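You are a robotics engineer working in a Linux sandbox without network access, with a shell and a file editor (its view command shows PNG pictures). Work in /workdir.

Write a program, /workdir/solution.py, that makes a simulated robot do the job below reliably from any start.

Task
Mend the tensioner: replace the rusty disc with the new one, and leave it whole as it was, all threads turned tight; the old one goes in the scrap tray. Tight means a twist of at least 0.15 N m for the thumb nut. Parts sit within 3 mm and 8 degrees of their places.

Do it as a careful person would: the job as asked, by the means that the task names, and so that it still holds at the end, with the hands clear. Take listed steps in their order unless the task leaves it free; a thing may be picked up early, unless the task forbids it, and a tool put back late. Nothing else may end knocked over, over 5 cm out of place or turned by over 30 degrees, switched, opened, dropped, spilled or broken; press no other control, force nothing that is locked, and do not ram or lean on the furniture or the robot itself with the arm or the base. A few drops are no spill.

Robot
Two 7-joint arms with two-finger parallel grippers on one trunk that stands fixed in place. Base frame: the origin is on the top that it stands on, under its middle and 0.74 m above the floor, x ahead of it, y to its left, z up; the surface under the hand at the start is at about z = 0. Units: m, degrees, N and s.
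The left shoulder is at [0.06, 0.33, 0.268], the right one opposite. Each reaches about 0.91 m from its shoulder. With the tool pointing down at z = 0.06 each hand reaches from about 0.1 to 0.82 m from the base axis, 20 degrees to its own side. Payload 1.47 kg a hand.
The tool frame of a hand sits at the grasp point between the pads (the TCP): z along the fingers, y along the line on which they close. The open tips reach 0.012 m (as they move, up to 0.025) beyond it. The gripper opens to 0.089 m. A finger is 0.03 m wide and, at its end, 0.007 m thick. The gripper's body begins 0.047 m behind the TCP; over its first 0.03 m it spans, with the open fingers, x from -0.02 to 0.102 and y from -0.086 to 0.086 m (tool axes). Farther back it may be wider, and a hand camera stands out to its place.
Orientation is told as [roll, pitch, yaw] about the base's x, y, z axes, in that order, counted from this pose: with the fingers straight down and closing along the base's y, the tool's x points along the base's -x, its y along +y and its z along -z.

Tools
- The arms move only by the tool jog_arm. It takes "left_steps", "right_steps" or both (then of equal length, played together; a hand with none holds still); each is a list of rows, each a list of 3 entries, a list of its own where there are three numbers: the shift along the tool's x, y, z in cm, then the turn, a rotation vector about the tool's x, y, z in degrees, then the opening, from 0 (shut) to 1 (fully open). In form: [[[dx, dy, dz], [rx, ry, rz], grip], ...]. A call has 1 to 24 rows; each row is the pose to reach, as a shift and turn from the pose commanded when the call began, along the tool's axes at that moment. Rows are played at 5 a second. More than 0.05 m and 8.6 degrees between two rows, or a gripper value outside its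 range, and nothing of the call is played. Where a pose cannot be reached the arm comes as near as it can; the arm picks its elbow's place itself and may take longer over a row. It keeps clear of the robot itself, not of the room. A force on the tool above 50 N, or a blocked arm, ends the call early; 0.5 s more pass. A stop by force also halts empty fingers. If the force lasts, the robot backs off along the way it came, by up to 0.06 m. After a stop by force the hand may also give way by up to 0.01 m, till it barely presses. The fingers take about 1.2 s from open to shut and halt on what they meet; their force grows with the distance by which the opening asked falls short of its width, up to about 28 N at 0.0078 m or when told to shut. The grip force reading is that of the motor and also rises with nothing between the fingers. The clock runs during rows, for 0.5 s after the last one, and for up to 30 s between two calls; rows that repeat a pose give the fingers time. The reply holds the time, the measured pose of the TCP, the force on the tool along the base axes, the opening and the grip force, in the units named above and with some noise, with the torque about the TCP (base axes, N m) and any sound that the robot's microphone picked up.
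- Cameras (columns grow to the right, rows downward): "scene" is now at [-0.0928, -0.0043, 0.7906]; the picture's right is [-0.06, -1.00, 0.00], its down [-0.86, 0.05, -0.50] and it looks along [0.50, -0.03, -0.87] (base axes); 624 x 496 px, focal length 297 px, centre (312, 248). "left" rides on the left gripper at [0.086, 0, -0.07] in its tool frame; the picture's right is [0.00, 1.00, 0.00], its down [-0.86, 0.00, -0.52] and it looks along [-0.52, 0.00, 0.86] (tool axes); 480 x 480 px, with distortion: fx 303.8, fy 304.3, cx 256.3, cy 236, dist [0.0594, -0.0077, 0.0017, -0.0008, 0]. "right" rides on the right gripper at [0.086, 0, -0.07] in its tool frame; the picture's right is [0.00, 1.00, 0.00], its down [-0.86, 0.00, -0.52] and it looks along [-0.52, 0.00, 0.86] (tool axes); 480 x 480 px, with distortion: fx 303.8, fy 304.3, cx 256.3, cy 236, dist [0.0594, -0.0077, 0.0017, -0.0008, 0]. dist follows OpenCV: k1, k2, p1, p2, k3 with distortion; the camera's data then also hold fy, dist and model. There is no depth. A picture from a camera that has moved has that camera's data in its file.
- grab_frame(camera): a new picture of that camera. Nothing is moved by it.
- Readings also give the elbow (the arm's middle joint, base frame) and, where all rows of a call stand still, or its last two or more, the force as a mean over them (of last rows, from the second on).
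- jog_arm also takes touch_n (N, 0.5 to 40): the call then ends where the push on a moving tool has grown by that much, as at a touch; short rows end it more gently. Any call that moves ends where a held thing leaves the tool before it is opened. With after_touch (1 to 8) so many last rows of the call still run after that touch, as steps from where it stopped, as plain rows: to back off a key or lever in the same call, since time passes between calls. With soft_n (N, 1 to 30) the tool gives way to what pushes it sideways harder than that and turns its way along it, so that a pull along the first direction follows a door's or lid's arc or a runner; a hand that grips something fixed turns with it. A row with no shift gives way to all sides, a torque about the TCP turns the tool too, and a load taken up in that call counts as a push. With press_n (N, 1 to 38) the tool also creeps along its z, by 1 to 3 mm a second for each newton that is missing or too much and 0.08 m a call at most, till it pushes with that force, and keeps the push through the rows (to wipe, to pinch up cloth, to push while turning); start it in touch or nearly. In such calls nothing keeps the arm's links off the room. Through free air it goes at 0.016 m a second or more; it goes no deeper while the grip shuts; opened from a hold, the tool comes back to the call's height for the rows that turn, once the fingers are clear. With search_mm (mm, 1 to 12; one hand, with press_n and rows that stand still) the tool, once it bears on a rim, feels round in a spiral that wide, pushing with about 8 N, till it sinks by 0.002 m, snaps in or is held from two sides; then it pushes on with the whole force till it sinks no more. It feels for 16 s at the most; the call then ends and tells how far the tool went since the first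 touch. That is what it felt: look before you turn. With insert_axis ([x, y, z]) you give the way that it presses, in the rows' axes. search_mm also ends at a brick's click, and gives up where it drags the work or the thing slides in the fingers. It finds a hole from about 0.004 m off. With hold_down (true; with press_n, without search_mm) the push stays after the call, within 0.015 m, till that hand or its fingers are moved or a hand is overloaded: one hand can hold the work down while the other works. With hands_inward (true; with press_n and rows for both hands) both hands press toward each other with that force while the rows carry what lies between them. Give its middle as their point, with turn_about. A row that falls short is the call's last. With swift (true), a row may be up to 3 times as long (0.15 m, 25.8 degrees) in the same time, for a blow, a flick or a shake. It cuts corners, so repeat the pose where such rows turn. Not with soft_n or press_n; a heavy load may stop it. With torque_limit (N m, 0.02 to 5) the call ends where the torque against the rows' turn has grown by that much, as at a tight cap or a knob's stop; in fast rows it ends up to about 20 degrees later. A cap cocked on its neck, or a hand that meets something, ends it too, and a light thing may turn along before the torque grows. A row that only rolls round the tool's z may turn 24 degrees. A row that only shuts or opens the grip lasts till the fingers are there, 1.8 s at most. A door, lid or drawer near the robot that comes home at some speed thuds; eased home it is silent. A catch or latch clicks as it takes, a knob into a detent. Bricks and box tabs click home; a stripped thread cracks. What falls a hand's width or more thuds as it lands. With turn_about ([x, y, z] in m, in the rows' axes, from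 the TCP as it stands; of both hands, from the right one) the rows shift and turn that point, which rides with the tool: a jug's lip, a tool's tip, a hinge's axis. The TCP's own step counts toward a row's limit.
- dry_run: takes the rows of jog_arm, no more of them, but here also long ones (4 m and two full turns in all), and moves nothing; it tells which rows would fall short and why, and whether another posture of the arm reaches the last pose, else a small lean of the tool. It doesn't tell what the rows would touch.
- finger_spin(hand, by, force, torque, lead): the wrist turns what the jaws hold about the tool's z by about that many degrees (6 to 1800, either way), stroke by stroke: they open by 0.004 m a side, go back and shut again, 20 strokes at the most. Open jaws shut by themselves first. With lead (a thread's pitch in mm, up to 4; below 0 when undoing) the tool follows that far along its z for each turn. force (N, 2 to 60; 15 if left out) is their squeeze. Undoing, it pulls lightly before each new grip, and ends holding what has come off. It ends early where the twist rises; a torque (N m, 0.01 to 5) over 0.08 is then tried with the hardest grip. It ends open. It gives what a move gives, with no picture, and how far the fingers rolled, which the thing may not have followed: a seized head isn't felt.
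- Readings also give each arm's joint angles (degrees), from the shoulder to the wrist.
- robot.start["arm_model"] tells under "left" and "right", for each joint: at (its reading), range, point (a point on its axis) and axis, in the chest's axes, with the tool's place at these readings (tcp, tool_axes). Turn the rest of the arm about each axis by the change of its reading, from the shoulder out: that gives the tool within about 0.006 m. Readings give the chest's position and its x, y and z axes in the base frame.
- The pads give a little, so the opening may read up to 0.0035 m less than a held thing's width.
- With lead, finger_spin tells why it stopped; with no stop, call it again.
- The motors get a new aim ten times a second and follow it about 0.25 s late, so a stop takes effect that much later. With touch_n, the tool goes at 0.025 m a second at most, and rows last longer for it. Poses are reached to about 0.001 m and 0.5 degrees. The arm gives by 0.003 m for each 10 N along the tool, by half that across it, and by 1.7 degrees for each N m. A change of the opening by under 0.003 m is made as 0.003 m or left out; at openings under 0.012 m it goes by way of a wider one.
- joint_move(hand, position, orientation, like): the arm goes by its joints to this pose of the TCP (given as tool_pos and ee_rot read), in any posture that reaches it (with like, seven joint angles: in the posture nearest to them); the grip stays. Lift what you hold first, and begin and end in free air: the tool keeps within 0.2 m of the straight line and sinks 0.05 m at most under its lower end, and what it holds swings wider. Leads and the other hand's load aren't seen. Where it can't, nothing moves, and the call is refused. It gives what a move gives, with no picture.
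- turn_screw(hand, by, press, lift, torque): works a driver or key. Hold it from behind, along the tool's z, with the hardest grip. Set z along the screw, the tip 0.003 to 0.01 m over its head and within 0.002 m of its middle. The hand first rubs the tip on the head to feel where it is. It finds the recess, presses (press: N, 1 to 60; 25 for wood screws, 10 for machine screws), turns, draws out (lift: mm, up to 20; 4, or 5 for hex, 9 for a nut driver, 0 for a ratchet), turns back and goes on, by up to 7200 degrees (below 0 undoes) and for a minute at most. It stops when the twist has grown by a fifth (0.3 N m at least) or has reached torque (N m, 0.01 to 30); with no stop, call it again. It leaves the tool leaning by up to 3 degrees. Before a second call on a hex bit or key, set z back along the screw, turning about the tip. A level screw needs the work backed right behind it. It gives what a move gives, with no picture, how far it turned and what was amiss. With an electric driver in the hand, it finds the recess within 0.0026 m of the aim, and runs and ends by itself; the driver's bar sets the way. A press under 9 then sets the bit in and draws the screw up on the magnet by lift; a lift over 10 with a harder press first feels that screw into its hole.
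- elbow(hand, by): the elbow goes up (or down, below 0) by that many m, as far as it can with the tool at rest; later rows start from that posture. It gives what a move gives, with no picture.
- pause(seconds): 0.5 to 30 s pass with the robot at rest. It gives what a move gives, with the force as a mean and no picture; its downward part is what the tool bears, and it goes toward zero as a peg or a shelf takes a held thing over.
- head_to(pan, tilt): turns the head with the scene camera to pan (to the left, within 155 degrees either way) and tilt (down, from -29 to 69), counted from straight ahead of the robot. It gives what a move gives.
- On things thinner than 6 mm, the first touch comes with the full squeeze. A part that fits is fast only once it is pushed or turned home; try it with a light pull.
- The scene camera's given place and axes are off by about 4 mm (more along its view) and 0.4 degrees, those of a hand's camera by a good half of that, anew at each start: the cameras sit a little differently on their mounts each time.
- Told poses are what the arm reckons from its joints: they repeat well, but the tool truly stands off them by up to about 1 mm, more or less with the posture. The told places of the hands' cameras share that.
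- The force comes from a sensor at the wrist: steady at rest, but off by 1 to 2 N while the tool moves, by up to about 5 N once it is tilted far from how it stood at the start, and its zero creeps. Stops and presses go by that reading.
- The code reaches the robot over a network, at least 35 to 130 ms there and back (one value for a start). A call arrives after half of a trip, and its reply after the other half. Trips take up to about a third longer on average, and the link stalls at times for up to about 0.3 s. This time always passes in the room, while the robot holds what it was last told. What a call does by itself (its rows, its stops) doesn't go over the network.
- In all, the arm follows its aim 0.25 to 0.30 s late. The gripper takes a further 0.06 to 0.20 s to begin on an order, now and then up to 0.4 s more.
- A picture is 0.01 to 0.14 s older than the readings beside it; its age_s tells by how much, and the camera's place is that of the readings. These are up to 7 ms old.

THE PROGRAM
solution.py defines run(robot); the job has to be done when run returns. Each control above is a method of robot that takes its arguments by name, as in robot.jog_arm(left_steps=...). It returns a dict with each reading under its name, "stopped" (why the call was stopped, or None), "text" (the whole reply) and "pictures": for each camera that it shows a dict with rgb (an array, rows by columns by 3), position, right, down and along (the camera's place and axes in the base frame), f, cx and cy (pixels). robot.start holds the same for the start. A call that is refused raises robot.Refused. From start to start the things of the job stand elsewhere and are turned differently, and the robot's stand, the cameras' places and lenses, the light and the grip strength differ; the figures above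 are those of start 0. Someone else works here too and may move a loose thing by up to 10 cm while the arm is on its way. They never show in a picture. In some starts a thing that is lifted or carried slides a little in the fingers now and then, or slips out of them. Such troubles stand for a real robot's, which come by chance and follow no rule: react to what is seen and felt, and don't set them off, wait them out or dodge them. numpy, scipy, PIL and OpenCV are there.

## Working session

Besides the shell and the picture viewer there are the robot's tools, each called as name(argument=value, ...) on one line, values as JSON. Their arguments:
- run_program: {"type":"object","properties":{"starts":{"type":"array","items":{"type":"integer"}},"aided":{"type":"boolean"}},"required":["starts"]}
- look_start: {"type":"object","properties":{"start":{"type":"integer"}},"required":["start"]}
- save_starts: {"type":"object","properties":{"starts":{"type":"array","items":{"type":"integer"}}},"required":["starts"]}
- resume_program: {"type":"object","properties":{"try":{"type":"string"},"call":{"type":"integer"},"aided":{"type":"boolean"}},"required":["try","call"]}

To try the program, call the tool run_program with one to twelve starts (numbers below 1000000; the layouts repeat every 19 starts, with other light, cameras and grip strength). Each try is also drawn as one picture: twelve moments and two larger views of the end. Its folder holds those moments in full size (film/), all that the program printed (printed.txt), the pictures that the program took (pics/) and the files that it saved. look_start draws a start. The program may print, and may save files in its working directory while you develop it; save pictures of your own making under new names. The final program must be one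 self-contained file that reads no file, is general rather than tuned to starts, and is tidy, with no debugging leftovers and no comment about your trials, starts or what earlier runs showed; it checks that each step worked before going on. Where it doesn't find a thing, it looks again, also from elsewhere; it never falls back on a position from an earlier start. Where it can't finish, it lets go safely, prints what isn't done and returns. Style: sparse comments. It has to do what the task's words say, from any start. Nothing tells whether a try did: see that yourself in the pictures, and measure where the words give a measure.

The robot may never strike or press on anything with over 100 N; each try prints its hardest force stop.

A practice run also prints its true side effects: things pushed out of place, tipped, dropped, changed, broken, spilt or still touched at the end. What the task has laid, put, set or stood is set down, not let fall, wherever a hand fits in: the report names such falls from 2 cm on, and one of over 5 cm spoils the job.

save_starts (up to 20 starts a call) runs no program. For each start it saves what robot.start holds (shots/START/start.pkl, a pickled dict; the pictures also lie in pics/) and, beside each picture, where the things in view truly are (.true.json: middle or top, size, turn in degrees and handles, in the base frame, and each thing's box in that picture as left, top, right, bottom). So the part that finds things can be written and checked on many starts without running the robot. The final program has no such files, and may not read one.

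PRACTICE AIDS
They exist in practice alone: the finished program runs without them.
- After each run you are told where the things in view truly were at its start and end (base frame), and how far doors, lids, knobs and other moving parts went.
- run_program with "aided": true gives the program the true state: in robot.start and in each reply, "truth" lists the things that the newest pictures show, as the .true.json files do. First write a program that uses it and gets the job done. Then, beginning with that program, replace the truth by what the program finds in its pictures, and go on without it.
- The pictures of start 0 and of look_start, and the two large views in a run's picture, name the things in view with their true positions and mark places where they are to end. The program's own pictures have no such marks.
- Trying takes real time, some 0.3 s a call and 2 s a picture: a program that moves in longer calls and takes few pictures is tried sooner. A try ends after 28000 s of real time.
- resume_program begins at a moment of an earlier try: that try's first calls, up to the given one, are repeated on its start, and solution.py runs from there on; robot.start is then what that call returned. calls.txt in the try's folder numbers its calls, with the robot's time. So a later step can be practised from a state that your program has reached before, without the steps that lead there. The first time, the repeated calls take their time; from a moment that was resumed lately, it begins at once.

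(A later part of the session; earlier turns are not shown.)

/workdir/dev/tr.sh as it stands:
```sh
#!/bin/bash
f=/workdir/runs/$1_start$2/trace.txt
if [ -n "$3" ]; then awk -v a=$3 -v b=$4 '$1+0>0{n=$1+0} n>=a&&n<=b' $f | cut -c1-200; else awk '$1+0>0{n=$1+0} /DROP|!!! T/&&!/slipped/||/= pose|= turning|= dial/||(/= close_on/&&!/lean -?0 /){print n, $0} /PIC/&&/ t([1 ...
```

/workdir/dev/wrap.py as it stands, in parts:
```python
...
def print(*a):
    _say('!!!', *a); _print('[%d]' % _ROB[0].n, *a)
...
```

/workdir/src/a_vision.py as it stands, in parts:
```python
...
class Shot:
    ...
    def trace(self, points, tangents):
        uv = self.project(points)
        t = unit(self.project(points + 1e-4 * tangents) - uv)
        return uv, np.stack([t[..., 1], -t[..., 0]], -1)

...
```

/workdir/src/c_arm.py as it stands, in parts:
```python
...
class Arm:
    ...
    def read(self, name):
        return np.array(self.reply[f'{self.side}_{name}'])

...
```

run_program(starts=[13,14,15,16,17,18], aided=true)

```text
start 13: the program ran to its end; ended at 686 s after 368 calls; force stops 0; side effects: none; picture: runs/020_start13/film.png
truly, at the start (base frame, m): tensioner block middle [0.222, 0.125, 0.048], turned -149.0 degrees; new disc middle [0.33, -0.054, 0.019], turned -102.0 degrees; number ring middle [0.222, 0.125, 0.082], turned -148.0 degrees; thumb nut middle [0.222, 0.125, 0.093], turned -149.0 degrees; scrap tray top [0.198, -0.033, 0.004], turned -90.0 degrees; tensioner leaflet middle [0.501, 0.181, 0.133], turned -92.0 degrees; short frame clamp middle [0.338, 0.412, 0.007], turned -102.0 degrees; spare disc holder middle [0.33, -0.054, 0.013], turned -102.0 degrees; parts board middle [0.258, 0.257, 0.013], turned 0.0 degrees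; long frame clamp middle [0.198, 0.412, 0.007], turned -2.0 degrees; patchwork strip middle [0.353, 0.587, 0.027], turned -90.0 degrees; border frame middle [0.213, 0.587, 0.018], turned -90.0 degrees; scrap tray middle [0.198, -0.033, 0.009], turned -90.0 degrees
truly, at the end (base frame, m): tensioner block middle [0.222, 0.125, 0.048], turned -149.0 degrees; new disc middle [0.222, 0.125, 0.052], turned -104.0 degrees; spring cup middle [0.222, 0.124, 0.059], turned -150.0 degrees; tension spring middle [0.222, 0.125, 0.068], turned -161.0 degrees; number ring middle [0.222, 0.125, 0.082], turned -134.0 degrees; thumb nut middle [0.222, 0.125, 0.093], turned 95.0 degrees; rusty disc middle [0.197, -0.034, 0.007], turned -157.0 degrees; scrap tray top [0.198, -0.033, 0.004], turned -90.0 degrees; spare disc holder middle [0.33, -0.054, 0.013], turned -102.0 degrees; tensioner leaflet middle [0.501, 0.181, 0.133], turned -92.0 degrees; scrap tray middle [0.198, -0.033, 0.009], turned -90.0 degrees; parts board middle [0.258, 0.257, 0.013], turned 0.0 degrees
[89] DROP number ring  [-4.000e-01 -1.000e-01  1.295e+02]
[92] T: Trouble the part slipped from the fingers
[176] DROP number ring  [ 11.    2.1 129.2]
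[179] T: Trouble the part slipped from the fingers
END 686.1 True tight True scrapped True

start 14: the program ran to its end; ended at 1012 s after 525 calls; force stops 0; side effects: none; picture: runs/020_start14/film.png
truly, at the start (base frame, m): tensioner block middle [0.374, 0.084, 0.048], turned -125.0 degrees; new disc middle [0.346, -0.149, 0.019], turned -97.0 degrees; spring cup middle [0.374, 0.084, 0.059], turned -125.0 degrees; tension spring middle [0.374, 0.084, 0.068], turned -125.0 degrees; number ring middle [0.374, 0.084, 0.082], turned -125.0 degrees; thumb nut middle [0.374, 0.084, 0.093], turned -125.0 degrees; rusty disc middle [0.374, 0.084, 0.053], turned -125.0 degrees; scrap tray top [0.248, -0.083, 0.004], turned -90.0 degrees; spare disc holder middle [0.346, -0.149, 0.013], turned -97.0 degrees; tensioner leaflet middle [0.564, 0.076, 0.133], turned -94.0 degrees; parts board middle [0.308, 0.207, 0.013], turned 0.0 degrees; scrap tray middle [0.248, -0.083, 0.009], turned -90.0 degrees; short frame clamp middle [0.388, 0.362, 0.007], turned -102.0 degrees; long frame clamp middle [0.248, 0.362, 0.007], turned -2.0 degrees; patchwork strip middle [0.403, 0.537, 0.027], turned -90.0 degrees; border frame middle [0.263, 0.537, 0.018], turned -90.0 degrees
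truly, at the end (base frame, m): tensioner block middle [0.373, 0.084, 0.048], turned -125.0 degrees; number ring middle [0.374, 0.085, 0.082], turned -127.0 degrees; thumb nut middle [0.373, 0.084, 0.093], turned 97.0 degrees; rusty disc middle [0.249, -0.084, 0.007], turned -123.0 degrees; scrap tray top [0.248, -0.083, 0.004], turned -90.0 degrees; tensioner leaflet middle [0.564, 0.076, 0.133], turned -94.0 degrees; scrap tray middle [0.248, -0.083, 0.009], turned -90.0 degrees; spare disc holder middle [0.346, -0.149, 0.013], turned -97.0 degrees; parts board middle [0.308, 0.207, 0.013], turned 0.0 degrees
[90] DROP number ring tilted [-2.00e-01 -1.00e-01  1.45e+02]
[93] T: Trouble the part slipped from the fingers
[149] DROP spring cup tilted [-22.9 -63.  145. ]
[152] T: Trouble the part slipped from the fingers
END 1011.5 True tight True scrapped True

start 15: the program ran to its end; ended at 785 s after 415 calls; force stops 0; side effects: none; picture: runs/020_start15/film.png
truly, at the start (base frame, m): tensioner block middle [0.313, 0.125, 0.048], turned -112.0 degrees; new disc middle [0.415, -0.009, 0.019], turned -61.0 degrees; spring cup middle [0.313, 0.125, 0.059], turned -112.0 degrees; number ring middle [0.313, 0.125, 0.082], turned -112.0 degrees; thumb nut middle [0.313, 0.125, 0.093], turned -112.0 degrees; rusty disc middle [0.313, 0.125, 0.053], turned -112.0 degrees; scrap tray top [0.298, -0.033, 0.004], turned -90.0 degrees; short frame clamp middle [0.438, 0.412, 0.007], turned -102.0 degrees; patchwork strip middle [0.453, 0.587, 0.027], turned -90.0 degrees; long frame clamp middle [0.298, 0.412, 0.007], turned -2.0 degrees; spare disc holder middle [0.415, -0.009, 0.013], turned -61.0 degrees; border frame middle [0.313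, 0.587, 0.018], turned -90.0 degrees; scrap tray middle [0.298, -0.033, 0.009], turned -90.0 degrees; parts board middle [0.358, 0.257, 0.013], turned 0.0 degrees; tensioner leaflet middle [0.599, 0.143, 0.133], turned -88.0 degrees
truly, at the end (base frame, m): tensioner block middle [0.313, 0.125, 0.048], turned -113.0 degrees; new disc middle [0.313, 0.126, 0.052], turned -45.0 degrees; spring cup middle [0.313, 0.126, 0.059], turned -113.0 degrees; tension spring middle [0.312, 0.126, 0.068], turned -115.0 degrees; number ring middle [0.314, 0.125, 0.082], turned -118.0 degrees; thumb nut middle [0.313, 0.125, 0.093], turned 113.0 degrees; rusty disc middle [0.3, -0.033, 0.007], turned -113.0 degrees; scrap tray top [0.298, -0.033, 0.004], turned -90.0 degrees; scrap tray middle [0.298, -0.033, 0.009], turned -90.0 degrees; spare disc holder middle [0.415, -0.009, 0.013], turned -61.0 degrees; tensioner leaflet middle [0.599, 0.143, 0.133], turned -88.0 degrees; parts board middle [0.358, 0.257, 0.013], turned 0.0 degrees
[87] DROP number ring  [-36.7  -4.6 123.1]
[90] T: Trouble the part slipped from the fingers
[147] DROP new disc tilted [ 62.9 -82.6 145. ]
[150] T: Trouble the part slipped from the fingers
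END 784.8 True tight True scrapped True

start 16: the program ran to its end; ended at 494 s after 278 calls; force stops 0; side effects: none; picture: runs/020_start16/film.png
truly, at the start (base frame, m): tensioner block middle [0.352, 0.051, 0.048], turned -64.0 degrees; new disc middle [0.373, -0.117, 0.019], turned -90.0 degrees; spring cup middle [0.352, 0.051, 0.059], turned -64.0 degrees; number ring middle [0.352, 0.051, 0.082], turned -64.0 degrees; thumb nut middle [0.352, 0.051, 0.093], turned -64.0 degrees; rusty disc middle [0.352, 0.051, 0.053], turned -64.0 degrees; scrap tray top [0.248, -0.083, 0.004], turned -90.0 degrees; tensioner leaflet middle [0.545, 0.106, 0.133], turned -93.0 degrees; spare disc holder middle [0.373, -0.117, 0.013], turned -90.0 degrees; parts board middle [0.308, 0.207, 0.013], turned 0.0 degrees; scrap tray middle [0.248, -0.083, 0.009], turned -90.0 degrees; short frame clamp middle [0.388, 0.362, 0.007], turned -102.0 degrees; long frame clamp middle [0.248, 0.362, 0.007], turned -2.0 degrees
truly, at the end (base frame, m): tensioner block middle [0.352, 0.051, 0.048], turned -64.0 degrees; number ring middle [0.353, 0.051, 0.082], turned -62.0 degrees; thumb nut middle [0.352, 0.051, 0.093], turned -163.0 degrees; rusty disc middle [0.248, -0.082, 0.007], turned -74.0 degrees; scrap tray top [0.248, -0.083, 0.004], turned -90.0 degrees; tensioner leaflet middle [0.545, 0.106, 0.133], turned -93.0 degrees; scrap tray middle [0.248, -0.083, 0.009], turned -90.0 degrees; spare disc holder middle [0.373, -0.117, 0.013], turned -90.0 degrees; parts board middle [0.308, 0.207, 0.013], turned 0.0 degrees
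[113] DROP rusty disc  [-1.000e-01 -0.000e+00  1.288e+02]
[116] T: Trouble the part slipped from the fingers
[145] DROP new disc  [ 11.3 -90.7  60. ]
[148] T: Trouble the part slipped from the fingers
END 493.7 True tight True scrapped True

start 17: the program ran to its end; ended at 1273 s after 751 calls; force stops 0; side effects: none; picture: runs/020_start17/film.png
truly, at the start (base frame, m): tensioner block middle [0.352, 0.06, 0.048], turned -47.0 degrees; new disc middle [0.382, -0.112, 0.019], turned -65.0 degrees; spring cup middle [0.352, 0.06, 0.059], turned -47.0 degrees; tension spring middle [0.352, 0.06, 0.068], turned -47.0 degrees; number ring middle [0.352, 0.06, 0.082], turned -47.0 degrees; thumb nut middle [0.352, 0.06, 0.093], turned -47.0 degrees; rusty disc middle [0.352, 0.06, 0.053], turned -47.0 degrees; scrap tray top [0.248, -0.083, 0.004], turned -90.0 degrees; tensioner leaflet middle [0.555, 0.16, 0.133], turned -91.0 degrees; short frame clamp middle [0.388, 0.362, 0.007], turned -102.0 degrees; parts board middle [0.308, 0.207, 0.013], turned 0.0 degrees; spare disc holder middle [0.382, -0.112, 0.013], turned -65.0 degrees; long frame clamp middle [0.248, 0.362, 0.007], turned -2.0 degrees; scrap tray middle [0.248, -0.083, 0.009], turned -90.0 degrees; patchwork strip middle [0.403, 0.537, 0.027], turned -90.0 degrees; border frame middle [0.263, 0.537, 0.018], turned -90.0 degrees
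truly, at the end (base frame, m): tensioner block middle [0.352, 0.06, 0.048], turned -47.0 degrees; new disc middle [0.352, 0.06, 0.053], turned -64.0 degrees; spring cup middle [0.353, 0.06, 0.06], turned 142.0 degrees; tension spring middle [0.076, 0.254, 0.009], turned -43.0 degrees; number ring middle [0.261, 0.023, 0.005], turned -55.0 degrees; thumb nut middle [0.126, -0.213, 0.011], turned 64.0 degrees; rusty disc middle [0.247, -0.083, 0.007], turned -47.0 degrees; scrap tray top [0.248, -0.083, 0.004], turned -90.0 degrees; scrap tray middle [0.248, -0.083, 0.009], turned -90.0 degrees; spare disc holder middle [0.382, -0.112, 0.013], turned -65.0 degrees; parts board middle [0.308, 0.207, 0.013], turned 0.0 degrees; tensioner leaflet middle [0.555, 0.16, 0.133], turned -91.0 degrees; long frame clamp middle [0.248, 0.362, 0.007], turned -2.0 degrees; short frame clamp middle [0.388, 0.362, 0.007], turned -102.0 degrees
[77] DROP thumb nut tilted [-33.2 -15.2 145. ]
[80] T: Trouble the part slipped from the fingers
[166] T: Trouble the thumb nut is not to be found
[192] DROP spring cup tilted [-47.4  27.7 145. ]
[195] T: Trouble the part slipped from the fingers
[362] T: Trouble the fingers did not close on the part
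[463] T: Trouble the spring is not to be found
[486] T: Trouble the fingers did not close on the part
[575] T: Trouble the fingers did not close on the part
[666] T: Trouble the fingers did not close on the part
[741] T: Trouble the fingers did not close on the part
 examine
    self.travel(at(stand, z), yaw, floor=0.03)
    ~~~~~~~~~~~^^^^^^^^^^^^^^^^^^^^^^^^^^^^^^^
  File "solution.py", line 988, in travel
    arm.follow(path)
    ~~~~~~~~~~^^^^^^
  File "solution.py", line 1449, in nfollow
    return follow(arm, way)
  File "solution.py", line 572, in follow
    stopped = self.play(way + way[-1:])
  File "solution.py", line 555, in play
    stopped = self.send(self.rows(way[i:i + 20]), *way[i:i + 20][-1], **options)
  File "solution.py", line 1518, in _nsend
    r = _send(self, rows, pos, rot, **o)
  File "solution.py", line 530, in send
    self.reply = self.robot.jog_arm(**{f'{self.side}_steps': rows}, **options)
                 ~~~~~~~~~~~~~~~~~~^^^^^^^^^^^^^^^^^^^^^^^^^^^^^^^^^^^^^^^^^^^
  File "solution.py", line 1481, in call
    if s.n > 750: raise SystemExit('too long')
                  ^^^^^^^^^^^^^^^^^^^^^^^^^^^^
SystemExit: too long

END 1268.5 False tight False scrapped True

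start 18: the program ran to its end; ended at 515 s after 264 calls; force stops 0; side effects: none; picture: runs/020_start18/film.png
truly, at the start (base frame, m): tensioner block middle [0.215, 0.118, 0.048], turned -68.0 degrees; new disc middle [0.429, -0.053, 0.019], turned -92.0 degrees; number ring middle [0.215, 0.118, 0.082], turned -67.0 degrees; thumb nut middle [0.215, 0.118, 0.093], turned -68.0 degrees; scrap tray top [0.298, -0.033, 0.004], turned -90.0 degrees; short frame clamp middle [0.438, 0.412, 0.007], turned -102.0 degrees; spare disc holder middle [0.429, -0.053, 0.013], turned -92.0 degrees; patchwork strip middle [0.453, 0.587, 0.027], turned -90.0 degrees; tensioner leaflet middle [0.626, 0.128, 0.133], turned -88.0 degrees; long frame clamp middle [0.298, 0.412, 0.007], turned -2.0 degrees; scrap tray middle [0.298, -0.033, 0.009], turned -90.0 degrees; border frame middle [0.313, 0.587, 0.018], turned -90.0 degrees; parts board middle [0.358, 0.257, 0.013], turned 0.0 degrees; long frame clamp middle [0.428, 0.762, 0.007], turned 4.0 degrees
truly, at the end (base frame, m): tensioner block middle [0.216, 0.118, 0.048], turned -68.0 degrees; number ring middle [0.216, 0.118, 0.082], turned -68.0 degrees; thumb nut middle [0.216, 0.118, 0.093], turned 103.0 degrees; rusty disc middle [0.297, -0.032, 0.007], turned -67.0 degrees; scrap tray top [0.298, -0.033, 0.004], turned -90.0 degrees; scrap tray middle [0.298, -0.033, 0.009], turned -90.0 degrees; spare disc holder middle [0.429, -0.053, 0.013], turned -92.0 degrees; tensioner leaflet middle [0.626, 0.128, 0.133], turned -88.0 degrees; parts board middle [0.358, 0.257, 0.013], turned 0.0 degrees
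[74] DROP thumb nut  [-11.4 -89.1  76.9]
[77] T: Trouble the part slipped from the fingers
[114] DROP spring cup  [107.9 -36.3  76.2]
[117] T: Trouble the part slipped from the fingers
END 514.9 True tight True scrapped True
```

```bash
cd /workdir && for s in 13 14 15 17; do echo "== $s"; bash dev/tr.sh 020 $s; done; grep "suspects" runs/020_start17/trace.txt | cut -c1-150
```

```text
== 13
89 DROP number ring [-4.000e-01 -1.000e-01 1.295e+02]
170 dial_turn () 357
176 DROP number ring [ 11. 2.1 129.2]
198 pose (number ring) (-0.1084, [223.8 123.9 53.9], [ 0.4 -0.9 -0. ])
227 pose (number ring) (0.6804, [311.7 206.5 4.2], [0. 0. 1.])
243 pose (number ring) (0.6297, [312.5 205.6 3.6], [0. 0. 1.])
257 turning_place (number ring) ([348. 76. 0.], [348. 76. 26.3], -11.39)
276 pose (number ring) (0.7486, [350.1 75.5 4.4], [0. 0. 1.])
280 dial_turn () 13
== 14
90 DROP number ring tilted [-2.00e-01 -1.00e-01 1.45e+02]
109 pose (number ring) (-0.008497, [376.1 82.4 54. ], [ 509.6 -860.4 -0. ])
138 pose (number ring) (0.722, [177.8 -24.1 4.9], [-0. -0. -1.])
149 DROP spring cup tilted [-22.9 -63. 145. ]
168 pose (spring cup) (0.772, [346.4 2.8 11.8], [ 678.5 12.2 -734.5])
168 pose (spring) (0.5487, [364. 4.5 8.5], [0.3 1. 0. ])
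215 pose (spring cup) (0.7729, [346.4 2.9 11.7], [ 6.918e+02 2.000e-01 -7.221e+02])
215 pose (spring) (0.6865, [366.8 7.2 8.5], [500. 866. 0.])
223 turning_place (spring cup) ([218. 56. 0.], [200.4 45.9 28.3], 210)
244 pose (spring cup) (0.8171, [218.1 56.8 12.9], [876.6 481.2 0. ])
244 pose (spring) (0.3575, [219. 55.6 14.5], [719.3 694.7 0. ])
250 close_on spring cup [227.6 62. 28.9] yaw 208 lean -22 w 25
255 turning_place (spring cup) ([218. 56. 0.], [224. 59.5 29. ], 29.98)
278 pose (spring cup) (0.8544, [220.4 57.9 5.3], [0. 0. 1.])
278 pose (spring) (0.2541, [220.2 58.8 13.1], [-655.6 264.9 707.1])
310 pose (spring) (0.7983, [363.8 5.6 8.5], [500. 866. 0.])
314 close_on spring [356.7 -6.6 28.9] yaw 240 lean 43 w 17
349 turning_place (spring) ([ 204. -210. 0.], [ 223.2 -215.2 28.4], 164.9)
369 pose (spring) (0.759, [ 205.6 -209.6 10. ], [0. 0. 1.])
400 pose (number ring) (0.7573, [177.7 -24.1 4.7], [-0. -0. -1.])
405 close_on number ring [178.3 -25.1 28.9] yaw 120 lean -22 w 35
411 turning_place (number ring) ([212. 82. 0.], [200.5 60.8 23.6], 241.5)
427 new disc [374 84 53] y-97 t0; tension spring [375 84 68] y-180 t180; number ring [202 59 5] y47 t0; rusty disc [249 -84 7] y-1
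433 pose (number ring) (0.6014, [202.6 58.6 4.5], [0. 0. 1.])
437 dial_turn () 188
== 15
87 DROP number ring [-36.7 -4.6 123.1]
 96 number ring [277 114 31] y124 t180
105 pose (number ring) (0.6226, [276.8 113.5 31. ], [-0. -0. -1.])
147 DROP new disc tilted [ 62.9 -82.6 145. ]
166 pose (new disc) (0.2745, [387. 29.7 13.3], [ 376.7 -662.5 647.4])
195 pose (new disc) (0.0927, [413.8 -24.4 33.4], [-337.1 650. -681.1])
207 pose (new disc) (0.9503, [255.8 39.3 3.8], [0. 0. 1.])
256 pose (number ring) (0.593, [277. 113.6 31. ], [-0. -0. -1.])
262 close_on number ring [267.3 110.1 51.6] yaw 199 lean 55 w 35
268 turning_place (number ring) ([436. 110. 0.], [425.7 92.5 28.7], 59.65)
280 number ring [434 111 18] y-30 t90
289 pose (number ring) (0.828, [434.2 111.1 18.2], [493.9 869.5 0. ])
298 close_on number ring [439.6 120.5 31.8] yaw 240 lean -10 w 35
303 turning_place (number ring) ([420. 100. 0.], [419.6 92. 26.6], 267.4)
324 pose (number ring) (0.6871, [419.2 97.3 4.6], [0. 0. 1.])
328 dial_turn () 271
== 17
77 DROP thumb nut tilted [-33.2 -15.2 145. ]
 87 thumb nut [ 126 -213 11] y64 t90
96 pose (thumb nut) (0.08823, [288.6 42.8 10.7], [-691. 722.9 0. ])
160 pose (thumb nut) (0.03786, [387.4 73. 49.9], [ 562.3 -376.2 736.4])
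166 T: Trouble the thumb nut is not to be found
192 DROP spring cup tilted [-47.4 27.7 145. ]
211 pose (spring cup) (-0.06092, [283.1 89.9 19.7], [-694.3 -613.9 375.6])
221 tension spring [ 76 254 9] y-43 t90
239 pose (spring cup) (0.8736, [278.6 104.7 5.4], [0. 0. 1.])
239 pose (spring) (0.2191, [293.6 83.6 14.5], [-866. 500. 0.])
302 pose (spring) (0.318, [306.9 52.4 8.5], [642.8 766. 0. ])
330 pose (spring) (0.2292, [255.6 14.4 10. ], [0. 0. 1.])
343 pose (spring) (0.3699, [375. 54.4 44.1], [353.6 612.4 707.1])
355 pose (spring) (0.5248, [265. 45.6 24.5], [0.2 0.3 0.9])
360 close_on spring [266.8 48.7 43.1] yaw 239 lean -10 w 17
362 T: Trouble the fingers did not close on the part
379 pose (spring) (0.2746, [262. 29.2 8.5], [0. 1. 0.])
408 pose (spring) (0.3173, [248.4 3.8 25.1], [ -0. -707.1 707.1])
421 pose (spring) (0.29, [269.6 31.8 10. ], [0. 0. 1.])
433 pose (spring) (0.5033, [261. 15. 19.1], [ 612.4 -353.6 707.1])
446 pose (spring) (0.3456, [273. 23.6 10. ], [0. 0. 1.])
459 pose (spring) (0.4021, [374.4 54.2 44.1], [264.9 655.6 707.1])
463 T: Trouble the spring is not to be found
478 pose (spring) (0.545, [257.4 36.6 25.1], [353.6 612.4 707.1])
484 close_on spring [262.6 45.6 41. ] yaw 239 lean -33 w 17
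486 T: Trouble the fingers did not close on the part
503 pose (spring) (0.38, [263.8 21.6 19.1], [-310. -635.5 707.1])
531 pose (spring) (0.2254, [255. 14.4 10. ], [0. 0. 1.])
543 pose (spring) (0.5102, [261.6 13.2 19.1], [ 635.5 -310. 707.1])
556 pose (spring) (0.4118, [375. 54.4 44.1], [310. 635.5 707.1])
568 pose (spring) (0.5472, [271.8 31. 19.1], [ 655.6 -264.9 707.1])
573 close_on spring [279.1 28.1 38.6] yaw 157 lean -22 w 17
575 T: Trouble the fingers did not close on the part
592 pose (spring) (0.2453, [264.8 30.8 8.5], [-0.4 0.9 0. ])
621 pose (spring) (0.2294, [255. 14.4 10. ], [0. 0. 1.])
633 pose (spring) (0.511, [261. 15. 19.1], [ 612.4 -353.6 707.1])
646 pose (spring) (0.2913, [270.8 31.8 10. ], [0. 0. 1.])
658 pose (spring) (0.5788, [267. 33.6 13.1], [ 612.4 -353.6 707.1])
666 T: Trouble the fingers did not close on the part
682 pose (spring) (0.2509, [256. 30. 8.5], [-587.8 809. 0. ])
711 pose (spring) (0.2344, [255. 14.4 10. ], [0. 0. 1.])
723 pose (spring) (0.5245, [261.6 13.2 19.1], [ 635.5 -310. 707.1])
739 close_on spring [261.9 13.1 39.7] yaw 153 lean 22 w 17
741 T: Trouble the fingers did not close on the part
      = suspects (thumb nut) ([ 118. -214.], [ 142. -206.], [ 136. -232.], [370.  52.], [ 96. 282.], [ 96. 330.])
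      = suspects (spring cup) ([280. 104.], [268.   0.], [386.  38.], [286. -88.], [286. -50.], [284.  20.])
      = suspects (spring) ([270.   0.], [388.  38.], [268.  46.], [244.   4.], [286.  20.], [ 84. 246.])
      = suspects (spring) ([268.   0.], [268.  46.], [242.   4.], [284.  20.], [386.  36.], [ 82. 248.])
      = suspects (spring) ([268.   0.], [242.   4.], [388.  38.], [272.  44.], [284.  20.], [ 134. -216.])
      = suspects (spring) ([268.   0.], [242.   4.], [268.  46.], [284.  20.], [388.  38.], [ 134. -216.])
      = suspects (spring) ([270.   0.], [244.   4.], [268.  46.], [388.  38.], [286.  20.], [ 134. -216.])
```

```bash
cd /workdir; grep -n "number ring \[" runs/020_start13/trace.txt | grep PIC | sed 's/PIC [a-z_<]* //' | grep -o "^[0-9]*:[ 0-9]*\|number ring \[[^]]*\] y[-0-9]* t[0-9]*" | paste - - | head -20; bash dev/tr.sh 020 13 280 300 | cut -c1-170
```

```text
141:103 	number ring [332 146  54] y-146 t0
146:108 	number ring [332 145   5] y-146 t0
256:183 	number ring [311 207   5] y-50 t0
367:267 	number ring [349  75   5] y-161 t0
393:287 	number ring [222 125 114] y-161 t0
403:294 	number ring [223 124  83] y-148 t0
280 PIC approach<pick_up 
      = locate (number ring) ([ 3.50e+02  7.53e+01 -1.00e-01], 0.8318)
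      = dial_turn () 13
281 503.8 nfollow<pick_up<experiment [350.1  75.   58.1] [-0.1, -0.1, 20.1] F [0.2, -1.4, -0.9] T 0.03 g 0.0489 q3 -13 q7 -119  e[ 0.1 -0.3  0.1]
      = close_on number ring [350.   75.3  25.4] yaw 19 lean 0 w 35
282 506.3 feel<close_on<take [349.9  75.4  25. ] [0.0, -0.1, 20.2] F [0.1, -1.6, -0.7] T 0.01 g 0.0489 q3 -17 q7 -123  e[-0.1  0.1 -0.4]
283 507.8 fingers<grip<close_on [350.   75.2  25.2] [0.0, -0.1, 20.2] F [0.2, -1.7, -0.5] T 0.01 g 0.0351 q3 -17 q7 -123  e[ 0.  -0.1 -0.2]
284 PIC pick_up<experiment 
      = locate (number ring) ([ 3.502e+02  7.480e+01 -1.000e-01], 0.8576)
      = in_hand () ([-0.  -0.5 25.3], 0.8576)
285 509.4 nfollow<lift<pick_up [349.8  75.3  45.6] [-0.1, -0.1, 20.2] F [0.2, -1.4, -1.1] T 0.01 g 0.0351 q3 -18 q7 -121  e[-0.2  0.   0.2]
286 513.3 nfollow<travel<put_on [223.  125.1 135. ] [0.0, -0.1, 20.1] F [0.1, -1.3, -0.8] T 0.03 g 0.0351 q3 -8 q7 -102  e[0.1 0.3 0. ]
287 PIC over_post<put_on number ring [222 125 114] y-161 t0
      = find_post () ([223.1 124.5], 0.9678)
      = locate (number ring) ([223.2 124.7 109.7], 0.8685)
      = in_hand () ([-0.  -0.4 25.3], 0.8685)
288 514.3 roll<turn_to<put_on [223.2 125.1 134.9] [0.0, 0.0, 33.1] F [0.4, -1.2, -1.1] T 0.03 g 0.0351 q3 -7 q7 -90  e[ 0.3  0.3 -0.1]
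289 515.6 nfollow<put_on<experiment [222.8 125.2 124.6] [0.0, 0.0, 33.1] F [0.6, -1.4, -0.8] T 0.01 g 0.0351 q3 -7 q7 -90  e[0.  0.2 0.3]
290 519.8 slide_on<put_on<experiment [223.1 124.8 103.3] [0.0, 0.0, 33.0] F [0.2, -1.2, -0.8] T 0.02 g 0.0351 q3 -8 q7 -90 stopped in row 17: touch; =line
291 521.1 fingers<release<put_on [223.1 124.8 103.2] [0.0, 0.0, 33.0] F [0.1, -1.2, -1.0] T 0.03 g 0.0472 q3 -8 q7 -91  e[ 0.3 -0.2 -0.1]
292 522.4 nfollow<put_on<experiment [222.4 125.2 134.5] [0.0, 0.0, 33.0] F [0.2, -1.7, -1.0] T 0.01 g 0.0472 q3 -7 q7 -90  e[-0.4  0.2 -0.5]
293 524.0 nfollow<travel<over_post [222.8 124.3 135.3] [0.0, -0.1, 19.9] F [0.4, -1.3, -1.1] T 0.02 g 0.0472 q3 -10 q7 -102  e[-0.2 -0.4  0.3]
294 PIC over_post<on_post number ring [223 124  83] y-148 t0
      = find_post () ([223.2 124.5], 0.9776)
      = on_post (number ring) (0.0792, .)
295 525.3 fingers<approach<pick_up [222.7 124.3 135.2] [0.0, -0.1, 19.9] F [0.4, -1.2, -1.1] T 0.02 g 0.0384 q3 -10 q7 -102  e[-0.3 -0.4  0.2]
296 527.8 nfollow<travel<approach [288.3  41.8  58.3] [0.0, -0.1, 19.9] F [0.0, -1.3, -0.8] T 0.03 g 0.0384 q3 -12 q7 -108  e[0.1 0.3 0.3]
297 PIC approach<pick_up 
      = locate (thumb nut) ([288.1  41.5   0. ], 0.8091)
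298 529.0 nfollow<pick_up<experiment [288.1  42.1  58.2] [0.0, -0.1, 19.9] F [0.0, -1.4, -0.9] T 0.02 g 0.0384 q3 -12 q7 -108  e[0.  0.6 0.2]
      = close_on thumb nut [288.1  41.5  27.1] yaw 20 lean 0 w 24
299 531.3 feel<close_on<take [288.   41.7  26.5] [0.0, 0.0, 19.9] F [0.5, -1.5, -0.8] T 0.03 g 0.0384 q3 -11 q7 -110  e[-0.1  0.2 -0.6]
300 532.7 fingers<grip<close_on [287.9  41.8  26.4] [0.1, 0.0, 19.9] F [0.4, -1.4, -1.0] T 0.03 g 0.0224 q3 -11 q7 -110  e[-0.2  0.3 -0.7]
```

```bash
cd /workdir && bash dev/tr.sh 020 13 301 364 | grep -v "fingers<\|locate\|find_post" | sed 's/nfollow<//; s/<experiment//; s/q3.*  e/e/' | cut -c1-135
```

```text
301 PIC pick_up 
      = in_hand () ([-0.1 -0.  26.4], 0.8591)
302 534.4 lift<pick_up [287.8  41.7  46.9] [0.0, 0.0, 19.9] F [0.2, -1.6, -1.4] T 0.01 g 0.0224 e[-0.3  0.2 -0.2]
303 538.1 travel<put_on [222.9 125.1 134.2] [0.1, 0.0, 19.9] F [0.4, -1.3, -1.4] T 0.02 g 0.0224 e[-0.2  0.5 -0.8]
304 PIC over_post<put_on thumb nut [222 125 114] y-137 t0
      = in_hand () ([-0.3 -0.2 26.4], 0.6962)
305 541.1 roll<turn_to<put_on [223.1 124.8 135.1] [-0.1, 0.0, -101.6] F [0.5, -1.5, -1.5] T 0.02 g 0.0224 e[-0.   0.2  0.1]
306 542.2 put_on [223.4 125.1 125.4] [-0.1, 0.0, -101.7] F [0.2, -1.4, -1.3] T 0.02 g 0.0224 e[0.1 0.2 0. ]
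307 543.8 slide_on<put_on [223.5 125.3 122. ] [-0.1, 0.0, -101.7] F [0.3, -1.8, -0.5] T 0.02 g 0.0224 q3 41 q7 104 stopped in row 5: to
308 544.9 slide_on<put_on [223.5 125.3 122. ] [-0.1, 0.0, -101.7] F [0.1, -1.5, -0.5] T 0.02 g 0.0224 q3 41 q7 104 stopped in row 3: to
309 551.1 press<slide_on<put_on [221.7 124.4 118.9] [0.3, 0.0, -101.9] F [1.6, -1.3, -0.3] T 0.01 g 0.0224 q3 41 q7 104 went: [-0.002, 
310 555.8 start_thread<put_on [221.7 125.1 119. ] [0.2, -0.3, 119.5] F [0.1, 2.3, 0.7] T 0.04 g 0.0224 e[-0.6  1.1  0.7]
311 560.4 start_thread<put_on [222.1 124.7 118.6] [0.2, -0.1, -11.8] F [0.0, -1.6, -1.1] T 0.01 g 0.0224 e[-0.7 -0.2  0.9]
312 561.6 feel<start_thread<put_on [222.1 124.7 118.6] [0.2, -0.1, -11.7] F [-0.3, -1.7, -0.9] T 0.01 g 0.0224 q3 -14 q7 -131 stopped i
313 562.7 start_thread<put_on [222.1 124.7 118.6] [0.2, -0.1, -11.7] F [-1.2, -0.6, 1.8] T 0.01 g 0.0224 e[-0.7 -0.2  0.9]
315 566.8 roll<turn_to<run_down [222.8 124.4 117.9] [-0.1, -0.1, -101.3] F [-0.1, -1.4, -0.9] T 0.03 g 0.034 e[-0.  -0.5  0.2]
316 567.9 run_down<put_on [223.  124.5 118.9] [-0.1, -0.1, -101.5] F [0.0, -1.4, -1.2] T 0.02 g 0.034 e[-0.1 -0.2 -0.3]
318 577.2 roll<run_down<put_on [221.7 124.8 118.2] [-0.2, 0.0, -11.4] F [-3.6, -2.8, 0.1] T 0.04 g 0.0224 e[-1.4  0.1 -0.2]
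320 581.8 roll<turn_to<run_down [222.6 124.1 118.6] [0.1, -0.2, -101.2] F [0.3, -1.7, -1.1] T 0.02 g 0.0321 e[-0.5 -0.6  0.2]
321 582.8 run_down<put_on [222.5 124.3 118.4] [0.0, -0.2, -101.5] F [0.1, -1.8, -1.0] T 0.03 g 0.0321 e[-0.6 -0.4 -0. ]
323 590.7 roll<run_down<put_on [222.2 124.5 117.6] [0.1, 0.0, -11.5] F [-4.2, -3.4, -0.3] T 0.04 g 0.0224 e[-0.9 -0.2 -0.1]
325 595.4 roll<turn_to<run_down [222.8 123.9 117.7] [-0.1, -0.1, -101.3] F [0.0, -1.6, -0.7] T 0.02 g 0.0321 e[-0.3 -0.8  0. ]
326 596.5 run_down<put_on [222.6 124.5 117. ] [-0.1, -0.1, -101.6] F [0.2, -1.6, -1.0] T 0.02 g 0.0321 e[-0.5 -0.2 -0.7]
328 603.6 roll<run_down<put_on [222.  124.6 116.1] [-0.1, 0.0, -11.4] F [-3.8, -3.0, 0.2] T 0.04 g 0.0224 e[-1.1 -0.1 -0.8]
330 608.4 roll<turn_to<run_down [222.8 124.5 116.6] [0.1, -0.1, -101.3] F [0.3, -1.6, -0.7] T 0.02 g 0.0321 e[-0.3 -0.2 -0.3]
331 609.4 run_down<put_on [222.8 124.4 116.5] [0.0, -0.1, -101.6] F [0.4, -1.6, -0.7] T 0.03 g 0.0321 e[-0.3 -0.3 -0.4]
333 619.4 roll<run_down<put_on [221.8 124.6 115.6] [0.0, 0.0, -11.7] F [-3.4, -2.3, -0.1] T 0.03 g 0.0224 e[-1.3 -0.1 -0.6]
335 623.7 roll<turn_to<run_down [223.1 124.7 116. ] [0.1, -0.1, -101.2] F [0.2, -1.6, -0.7] T 0.02 g 0.0321 e[ 0.   0.  -0.2]
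336 624.8 run_down<put_on [222.5 124.7 116.2] [0.0, -0.1, -101.5] F [0.2, -1.4, -0.4] T 0.01 g 0.0316 e[-0.6  0.  -0.4]
338 632.9 roll<run_down<put_on [222.3 124.8 115.7] [0.0, 0.0, -11.7] F [-4.2, -3.8, 0.1] T 0.01 g 0.0224 e[-0.8  0.1 -0.2]
340 637.6 roll<turn_to<run_down [222.9 124.  116.1] [0.1, -0.1, -101.2] F [0.2, -1.7, -0.9] T 0.03 g 0.0321 e[-0.2 -0.7  0.2]
341 638.7 run_down<put_on [222.7 124.6 116.7] [0.0, -0.1, -101.5] F [0.2, -1.7, -0.6] T 0.02 g 0.0321 e[-0.4 -0.1  0.1]
343 646.0 roll<run_down<put_on [221.8 124.9 115.7] [-0.1, -0.1, -11.4] F [-3.8, -3.2, 0.2] T 0.03 g 0.0224 e[-1.3  0.2 -0.2]
345 650.8 roll<turn_to<run_down [223.  124.9 115.1] [0.1, -0.2, -101.3] F [0.4, -1.8, -0.7] T 0.02 g 0.0321 e[-0.1  0.2 -0.8]
346 651.8 run_down<put_on [222.7 124.9 116.1] [0.1, -0.2, -101.6] F [0.4, -1.6, -0.7] T 0.0 g 0.0321 e[-0.4  0.2 -0.5]
348 660.7 roll<run_down<put_on [221.8 124.6 115.5] [-0.1, 0.2, -6.7] F [0.8, -1.2, -0.5] T -0.13 g 0.0224 q3 -13 q7 -127 stopped in row
349 661.6 roll<twist<run_down [221.8 124.7 115.5] [-0.1, 0.2, -10.1] F [-0.3, -2.0, -0.4] T 0.14 g 0.0232 e[0.  0.1 0. ]
350 662.5 roll<twist<run_down [221.9 124.7 115.4] [-0.1, 0.2, -14.2] F [0.1, -1.6, -0.5] T 0.14 g 0.0232 e[ 0.1  0.1 -0.1]
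351 663.4 roll<twist<run_down [221.9 124.7 115.4] [-0.1, 0.2, -18.0] F [0.6, -1.7, -0.7] T 0.19 g 0.0232 e[ 0.1  0.1 -0.1]
352 664.2 roll<twist<run_down [221.8 124.8 115.4] [0.0, 0.2, -22.1] F [-0.3, -1.6, -0.5] T 0.12 g 0.0239 e[ 0.   0.2 -0.1]
      = twist () 0.19
354 668.5 roll<turn_to<run_down [221.6 124.2 115.8] [0.1, 0.0, -100.9] F [0.5, -1.3, -0.6] T 0.01 g 0.0321 e[-0.2 -0.4  0.3]
355 669.6 run_down<put_on [223.  124.6 116.7] [0.0, 0.0, -101.2] F [0.2, -1.5, -0.5] T 0.01 g 0.0321 e[-0.1 -0.1  0.1]
357 671.7 roll<run_down<put_on [222.2 124.6 116.6] [-0.3, 0.0, -101.8] F [0.1, -1.3, -0.5] T -0.14 g 0.0224 q3 41 q7 104 stopped in row
358 672.5 roll<twist<run_down [222.2 124.7 116.6] [-0.2, 0.0, -105.1] F [-0.1, -2.0, -0.6] T 0.25 g 0.0224 e[0.  0.1 0. ]
359 673.4 roll<twist<run_down [222.2 124.8 116.6] [-0.2, 0.0, -108.7] F [0.3, -1.0, 0.0] T 0.28 g 0.0228 e[0.  0.2 0. ]
      = twist () 0.27
362 676.6 run_down<put_on [222.1 124.8 135. ] [-0.1, -0.1, -109.3] F [-0.1, -1.7, -0.9] T 0.02 g 0.04 e[-0.1  0.2  0. ]
363 679.3 roll<turn_to<run_down [222.  124.7 134.6] [0.1, -0.1, 20.1] F [0.1, -1.7, -0.8] T 0.02 g 0.04 e[-0.2  0.1 -0.4]
364 680.4 travel<over_post [223.1 125.  134.9] [0.1, 0.0, 20.5] F [0.0, -1.8, -0.8] T 0.01 g 0.04 e[ 0.   0.3 -0.1]
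```

```bash
cd /workdir && cat > dev/bias.py <<'E'
import re,sys,glob,numpy as np,pickle
np.set_printoptions(precision=2,suppress=True)
A=[]
for r in sys.argv[1:]:
  for d in sorted(glob.glob(f'/workdir/runs/{r}_start*'),key=lambda s:int(s.split('start')[1])):
    try: T=open(d+'/trace.txt').read().split('\n'); L=pickle.load(open(d+'/log.pkl','rb'))
    except: continue
    cal=next(e['post'] for e in L if e['mount'].any())*1000
    fp=np.array([[float(x) for x in l.split('([')[1].split(']')[0].split()] for l in T if '= find_post' in l])
    F=[eval(l.split(' F ')[1].split(' T ')[0]) for l in T if ' roll<run_down' in l and ' e[' in l]
    tw=[l.split()[-1] for l in T if '= twist' in l]
    print(d.split('/')[-1],cal,'first',fp[0]-cal,'med',np.median(fp,0)-cal,'sd',fp.std(0),'F',np.median(F,0) if F else '',tw); A.append(fp[0]-cal)
print(np.mean(A,0),np.std(A,0))
E
python3 dev/bias.py 018 019 020
```

```text
018_start3 [327.95  51.96] first [0.75 0.24] med [0.55 0.34] sd [0.22 0.18] F  []
018_start4 [343.92  99.93] first [0.48 0.47] med [0.58 0.27] sd [0.11 0.12] F [-3.4  -0.55  0.75] ['0.28']
018_start5 [313.19  56.93] first [ 0.61 -0.03] med [0.71 0.07] sd [0.14 0.15] F [-0.9  0.   0.5] ['0.27']
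018_start6 [303.32  64.75] first [0.58 0.25] med [0.58 0.25] sd [0.15 0.15] F [-2.25  2.15  1.15] ['0.25']
019_start7 [312.87 127.72] first [0.43 0.48] med [0.43 0.38] sd [0.98 0.35] F [-6.2  -1.75  1.75] ['0.26']
019_start8 [314.77  76.24] first [ 0.13 -0.04] med [ 0.23 -0.04] sd [0.06 0.09] F [ 0.35  0.15 -0.65] ['0.33']
019_start9 [334.88  34.34] first [0.72 0.46] med [0.92 0.66] sd [0.28 0.31] F [-5.2  -0.45  1.85] ['0.3']
019_start10 [298.75  52.85] first [1.05 0.45] med [0.95 0.25] sd [0.08 0.13] F [-3.05  0.45  0.95] ['0.33']
019_start11 [264.52  69.93] first [0.78 0.27] med [0.78 0.37] sd [0.18 0.11] F [-2.85 -0.9   1.25] ['0.25']
019_start12 [301.27 100.82] first [0.53 0.58] med [0.43 0.48] sd [0.13 0.12] F [-3.05 -0.3   0.8 ] ['0.25']
020_start13 [222.47 124.48] first [0.53 0.22] med [0.63 0.22] sd [0.13 0.14] F [-3.8 -3.1  0.1] ['0.19', '0.27']
020_start14 [374.15  84.49] first [ 0.45 -0.09] med [0.35 0.36] sd [0.15 0.19] F [-3.2 -1.6  0.2] ['0.27']
020_start15 [313.75 125.6 ] first [ 0.25 -0.  ] med [ 0.35 -0.05] sd [0.18 0.1 ] F [-1.2 -0.9 -0.1] ['0.2']
020_start16 [351.65  51.02] first [0.15 0.48] med [0.2  0.48] sd [0.14 0.12] F [-0.95 -3.25  0.  ] ['0.27']
020_start17 [352.12  60.49] first [0.68 0.21] med [0.73 0.21] sd [0.18 0.14] F  []
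020_start18 [215.77 118.34] first [ 0.53 -0.04] med [0.53 0.06] sd [0.39 0.13] F [-4.1   0.05  2.  ] ['0.26']
[0.54 0.24] [0.23 0.22]
```

```bash
cd /workdir && for s in 020_start15 020_start16 019_start11 019_start12; do echo $s; grep -B9 "= twist" runs/$s/trace.txt | grep "roll<twist\|roll<run_down\|grip<run" | sed 's/nfollow<//; s/<experiment//; s/q3.*//' | cut -c1-125; done
```

```text
020_start15
398 755.1 fingers<grip<run_down [313.2 125.1 116.7] [-0.5, 0.1, -89.0] F [-2.4, -0.7, -0.1] T -0.01 g 0.0225 
399 762.8 roll<run_down<put_on [313.5 125.4 115.8] [0.2, 0.2, 1.0] F [-0.7, -0.9, -0.2] T -0.01 g 0.0225 
403 769.4 fingers<grip<run_down [313.3 125.4 116.2] [-0.4, 0.0, -88.8] F [-1.8, -0.8, 0.0] T 0.0 g 0.0225 
404 770.9 roll<run_down<put_on [313.2 125.4 116.1] [-0.4, 0.1, -124.1] F [-0.3, -0.4, 0.0] T -0.14 g 0.0225 
405 771.8 roll<twist<run_down [313.2 125.4 116.1] [-0.4, 0.1, -127.1] F [-0.8, -1.0, 0.1] T 0.19 g 0.0225 
406 772.6 roll<twist<run_down [313.2 125.4 116.2] [-0.4, 0.1, -131.7] F [-0.6, -0.5, 0.4] T -0.05 g 0.0227 
020_start16
261 461.2 fingers<grip<run_down [351.7  51.4 116.7] [-0.2, 0.0, -93.7] F [-0.2, -0.9, 0.2] T 0.0 g 0.0228 
262 467.2 roll<run_down<put_on [351.1  50.9 116.1] [-0.2, 0.1, -4.1] F [-2.3, -1.7, 1.2] T 0.02 g 0.0224 
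266 473.8 fingers<grip<run_down [351.6  51.7 116.4] [-0.2, 0.0, -93.9] F [-0.7, -1.0, 0.4] T -0.01 g 0.0224 
267 480.8 roll<run_down<put_on [350.9  50.8 115.7] [-0.2, 0.1, -2.3] F [0.0, -1.1, -0.2] T -0.32 g 0.0228 
268 481.6 roll<twist<run_down [351.1  50.8 115.7] [-0.3, 0.1, -5.0] F [0.1, -1.1, -0.2] T 0.15 g 0.0224 
269 482.4 roll<twist<run_down [351.3  50.9 115.7] [-0.3, 0.0, -8.6] F [0.3, -0.8, 0.1] T 0.27 g 0.0228 
019_start11
223 406.5 fingers<grip<run_down [264.8  70.2 116.3] [0.0, -0.1, -102.0] F [-2.2, 0.3, 0.1] T -0.01 g 0.0224 
224 413.8 roll<run_down<put_on [264.1  69.9 115.6] [-0.2, 0.1, -1.8] F [0.5, -0.5, 0.1] T -0.1 g 0.0224 
225 414.7 roll<twist<run_down [264.1  69.9 115.6] [-0.2, 0.2, -5.1] F [0.0, -0.2, 0.4] T 0.12 g 0.0224 
226 415.5 roll<twist<run_down [264.1  69.9 115.6] [-0.2, 0.2, -9.2] F [0.3, 0.6, 0.7] T 0.12 g 0.0224 
227 416.3 roll<twist<run_down [264.1  69.9 115.6] [-0.2, 0.2, -13.2] F [0.2, 0.0, 0.0] T 0.2 g 0.0224 
228 417.1 roll<twist<run_down [264.2  70.  115.6] [-0.2, 0.2, -17.1] F [0.2, 0.2, 0.3] T 0.24 g 0.0228 
019_start12
270 512.6 fingers<grip<run_down [301.5 101.3 116.8] [0.1, 0.0, -93.5] F [-1.3, 0.0, -0.2] T -0.01 g 0.0224 
271 520.3 roll<run_down<put_on [301.2 101.1 116.4] [-0.1, 0.3, 7.1] F [-0.3, -0.7, 0.3] T -0.11 g 0.0224 
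272 521.1 roll<twist<run_down [301.2 101.1 116.4] [-0.1, 0.3, 3.7] F [0.1, -0.2, -0.2] T 0.1 g 0.0227 
273 521.9 roll<twist<run_down [301.2 101.1 116.4] [-0.1, 0.3, -0.1] F [0.0, 0.1, -0.2] T 0.14 g 0.0227 
274 522.6 roll<twist<run_down [301.2 101.2 116.4] [-0.1, 0.3, -4.2] F [-0.6, 0.0, -0.1] T 0.19 g 0.0227 
275 523.5 roll<twist<run_down [301.2 101.2 116.4] [-0.1, 0.4, -7.8] F [-0.3, 0.3, -0.3] T 0.17 g 0.0227 
276 524.3 roll<twist<run_down [301.2 101.2 116.4] [-0.1, 0.4, -12.0] F [-0.4, 0.1, -0.1] T 0.25 g 0.0227 
```

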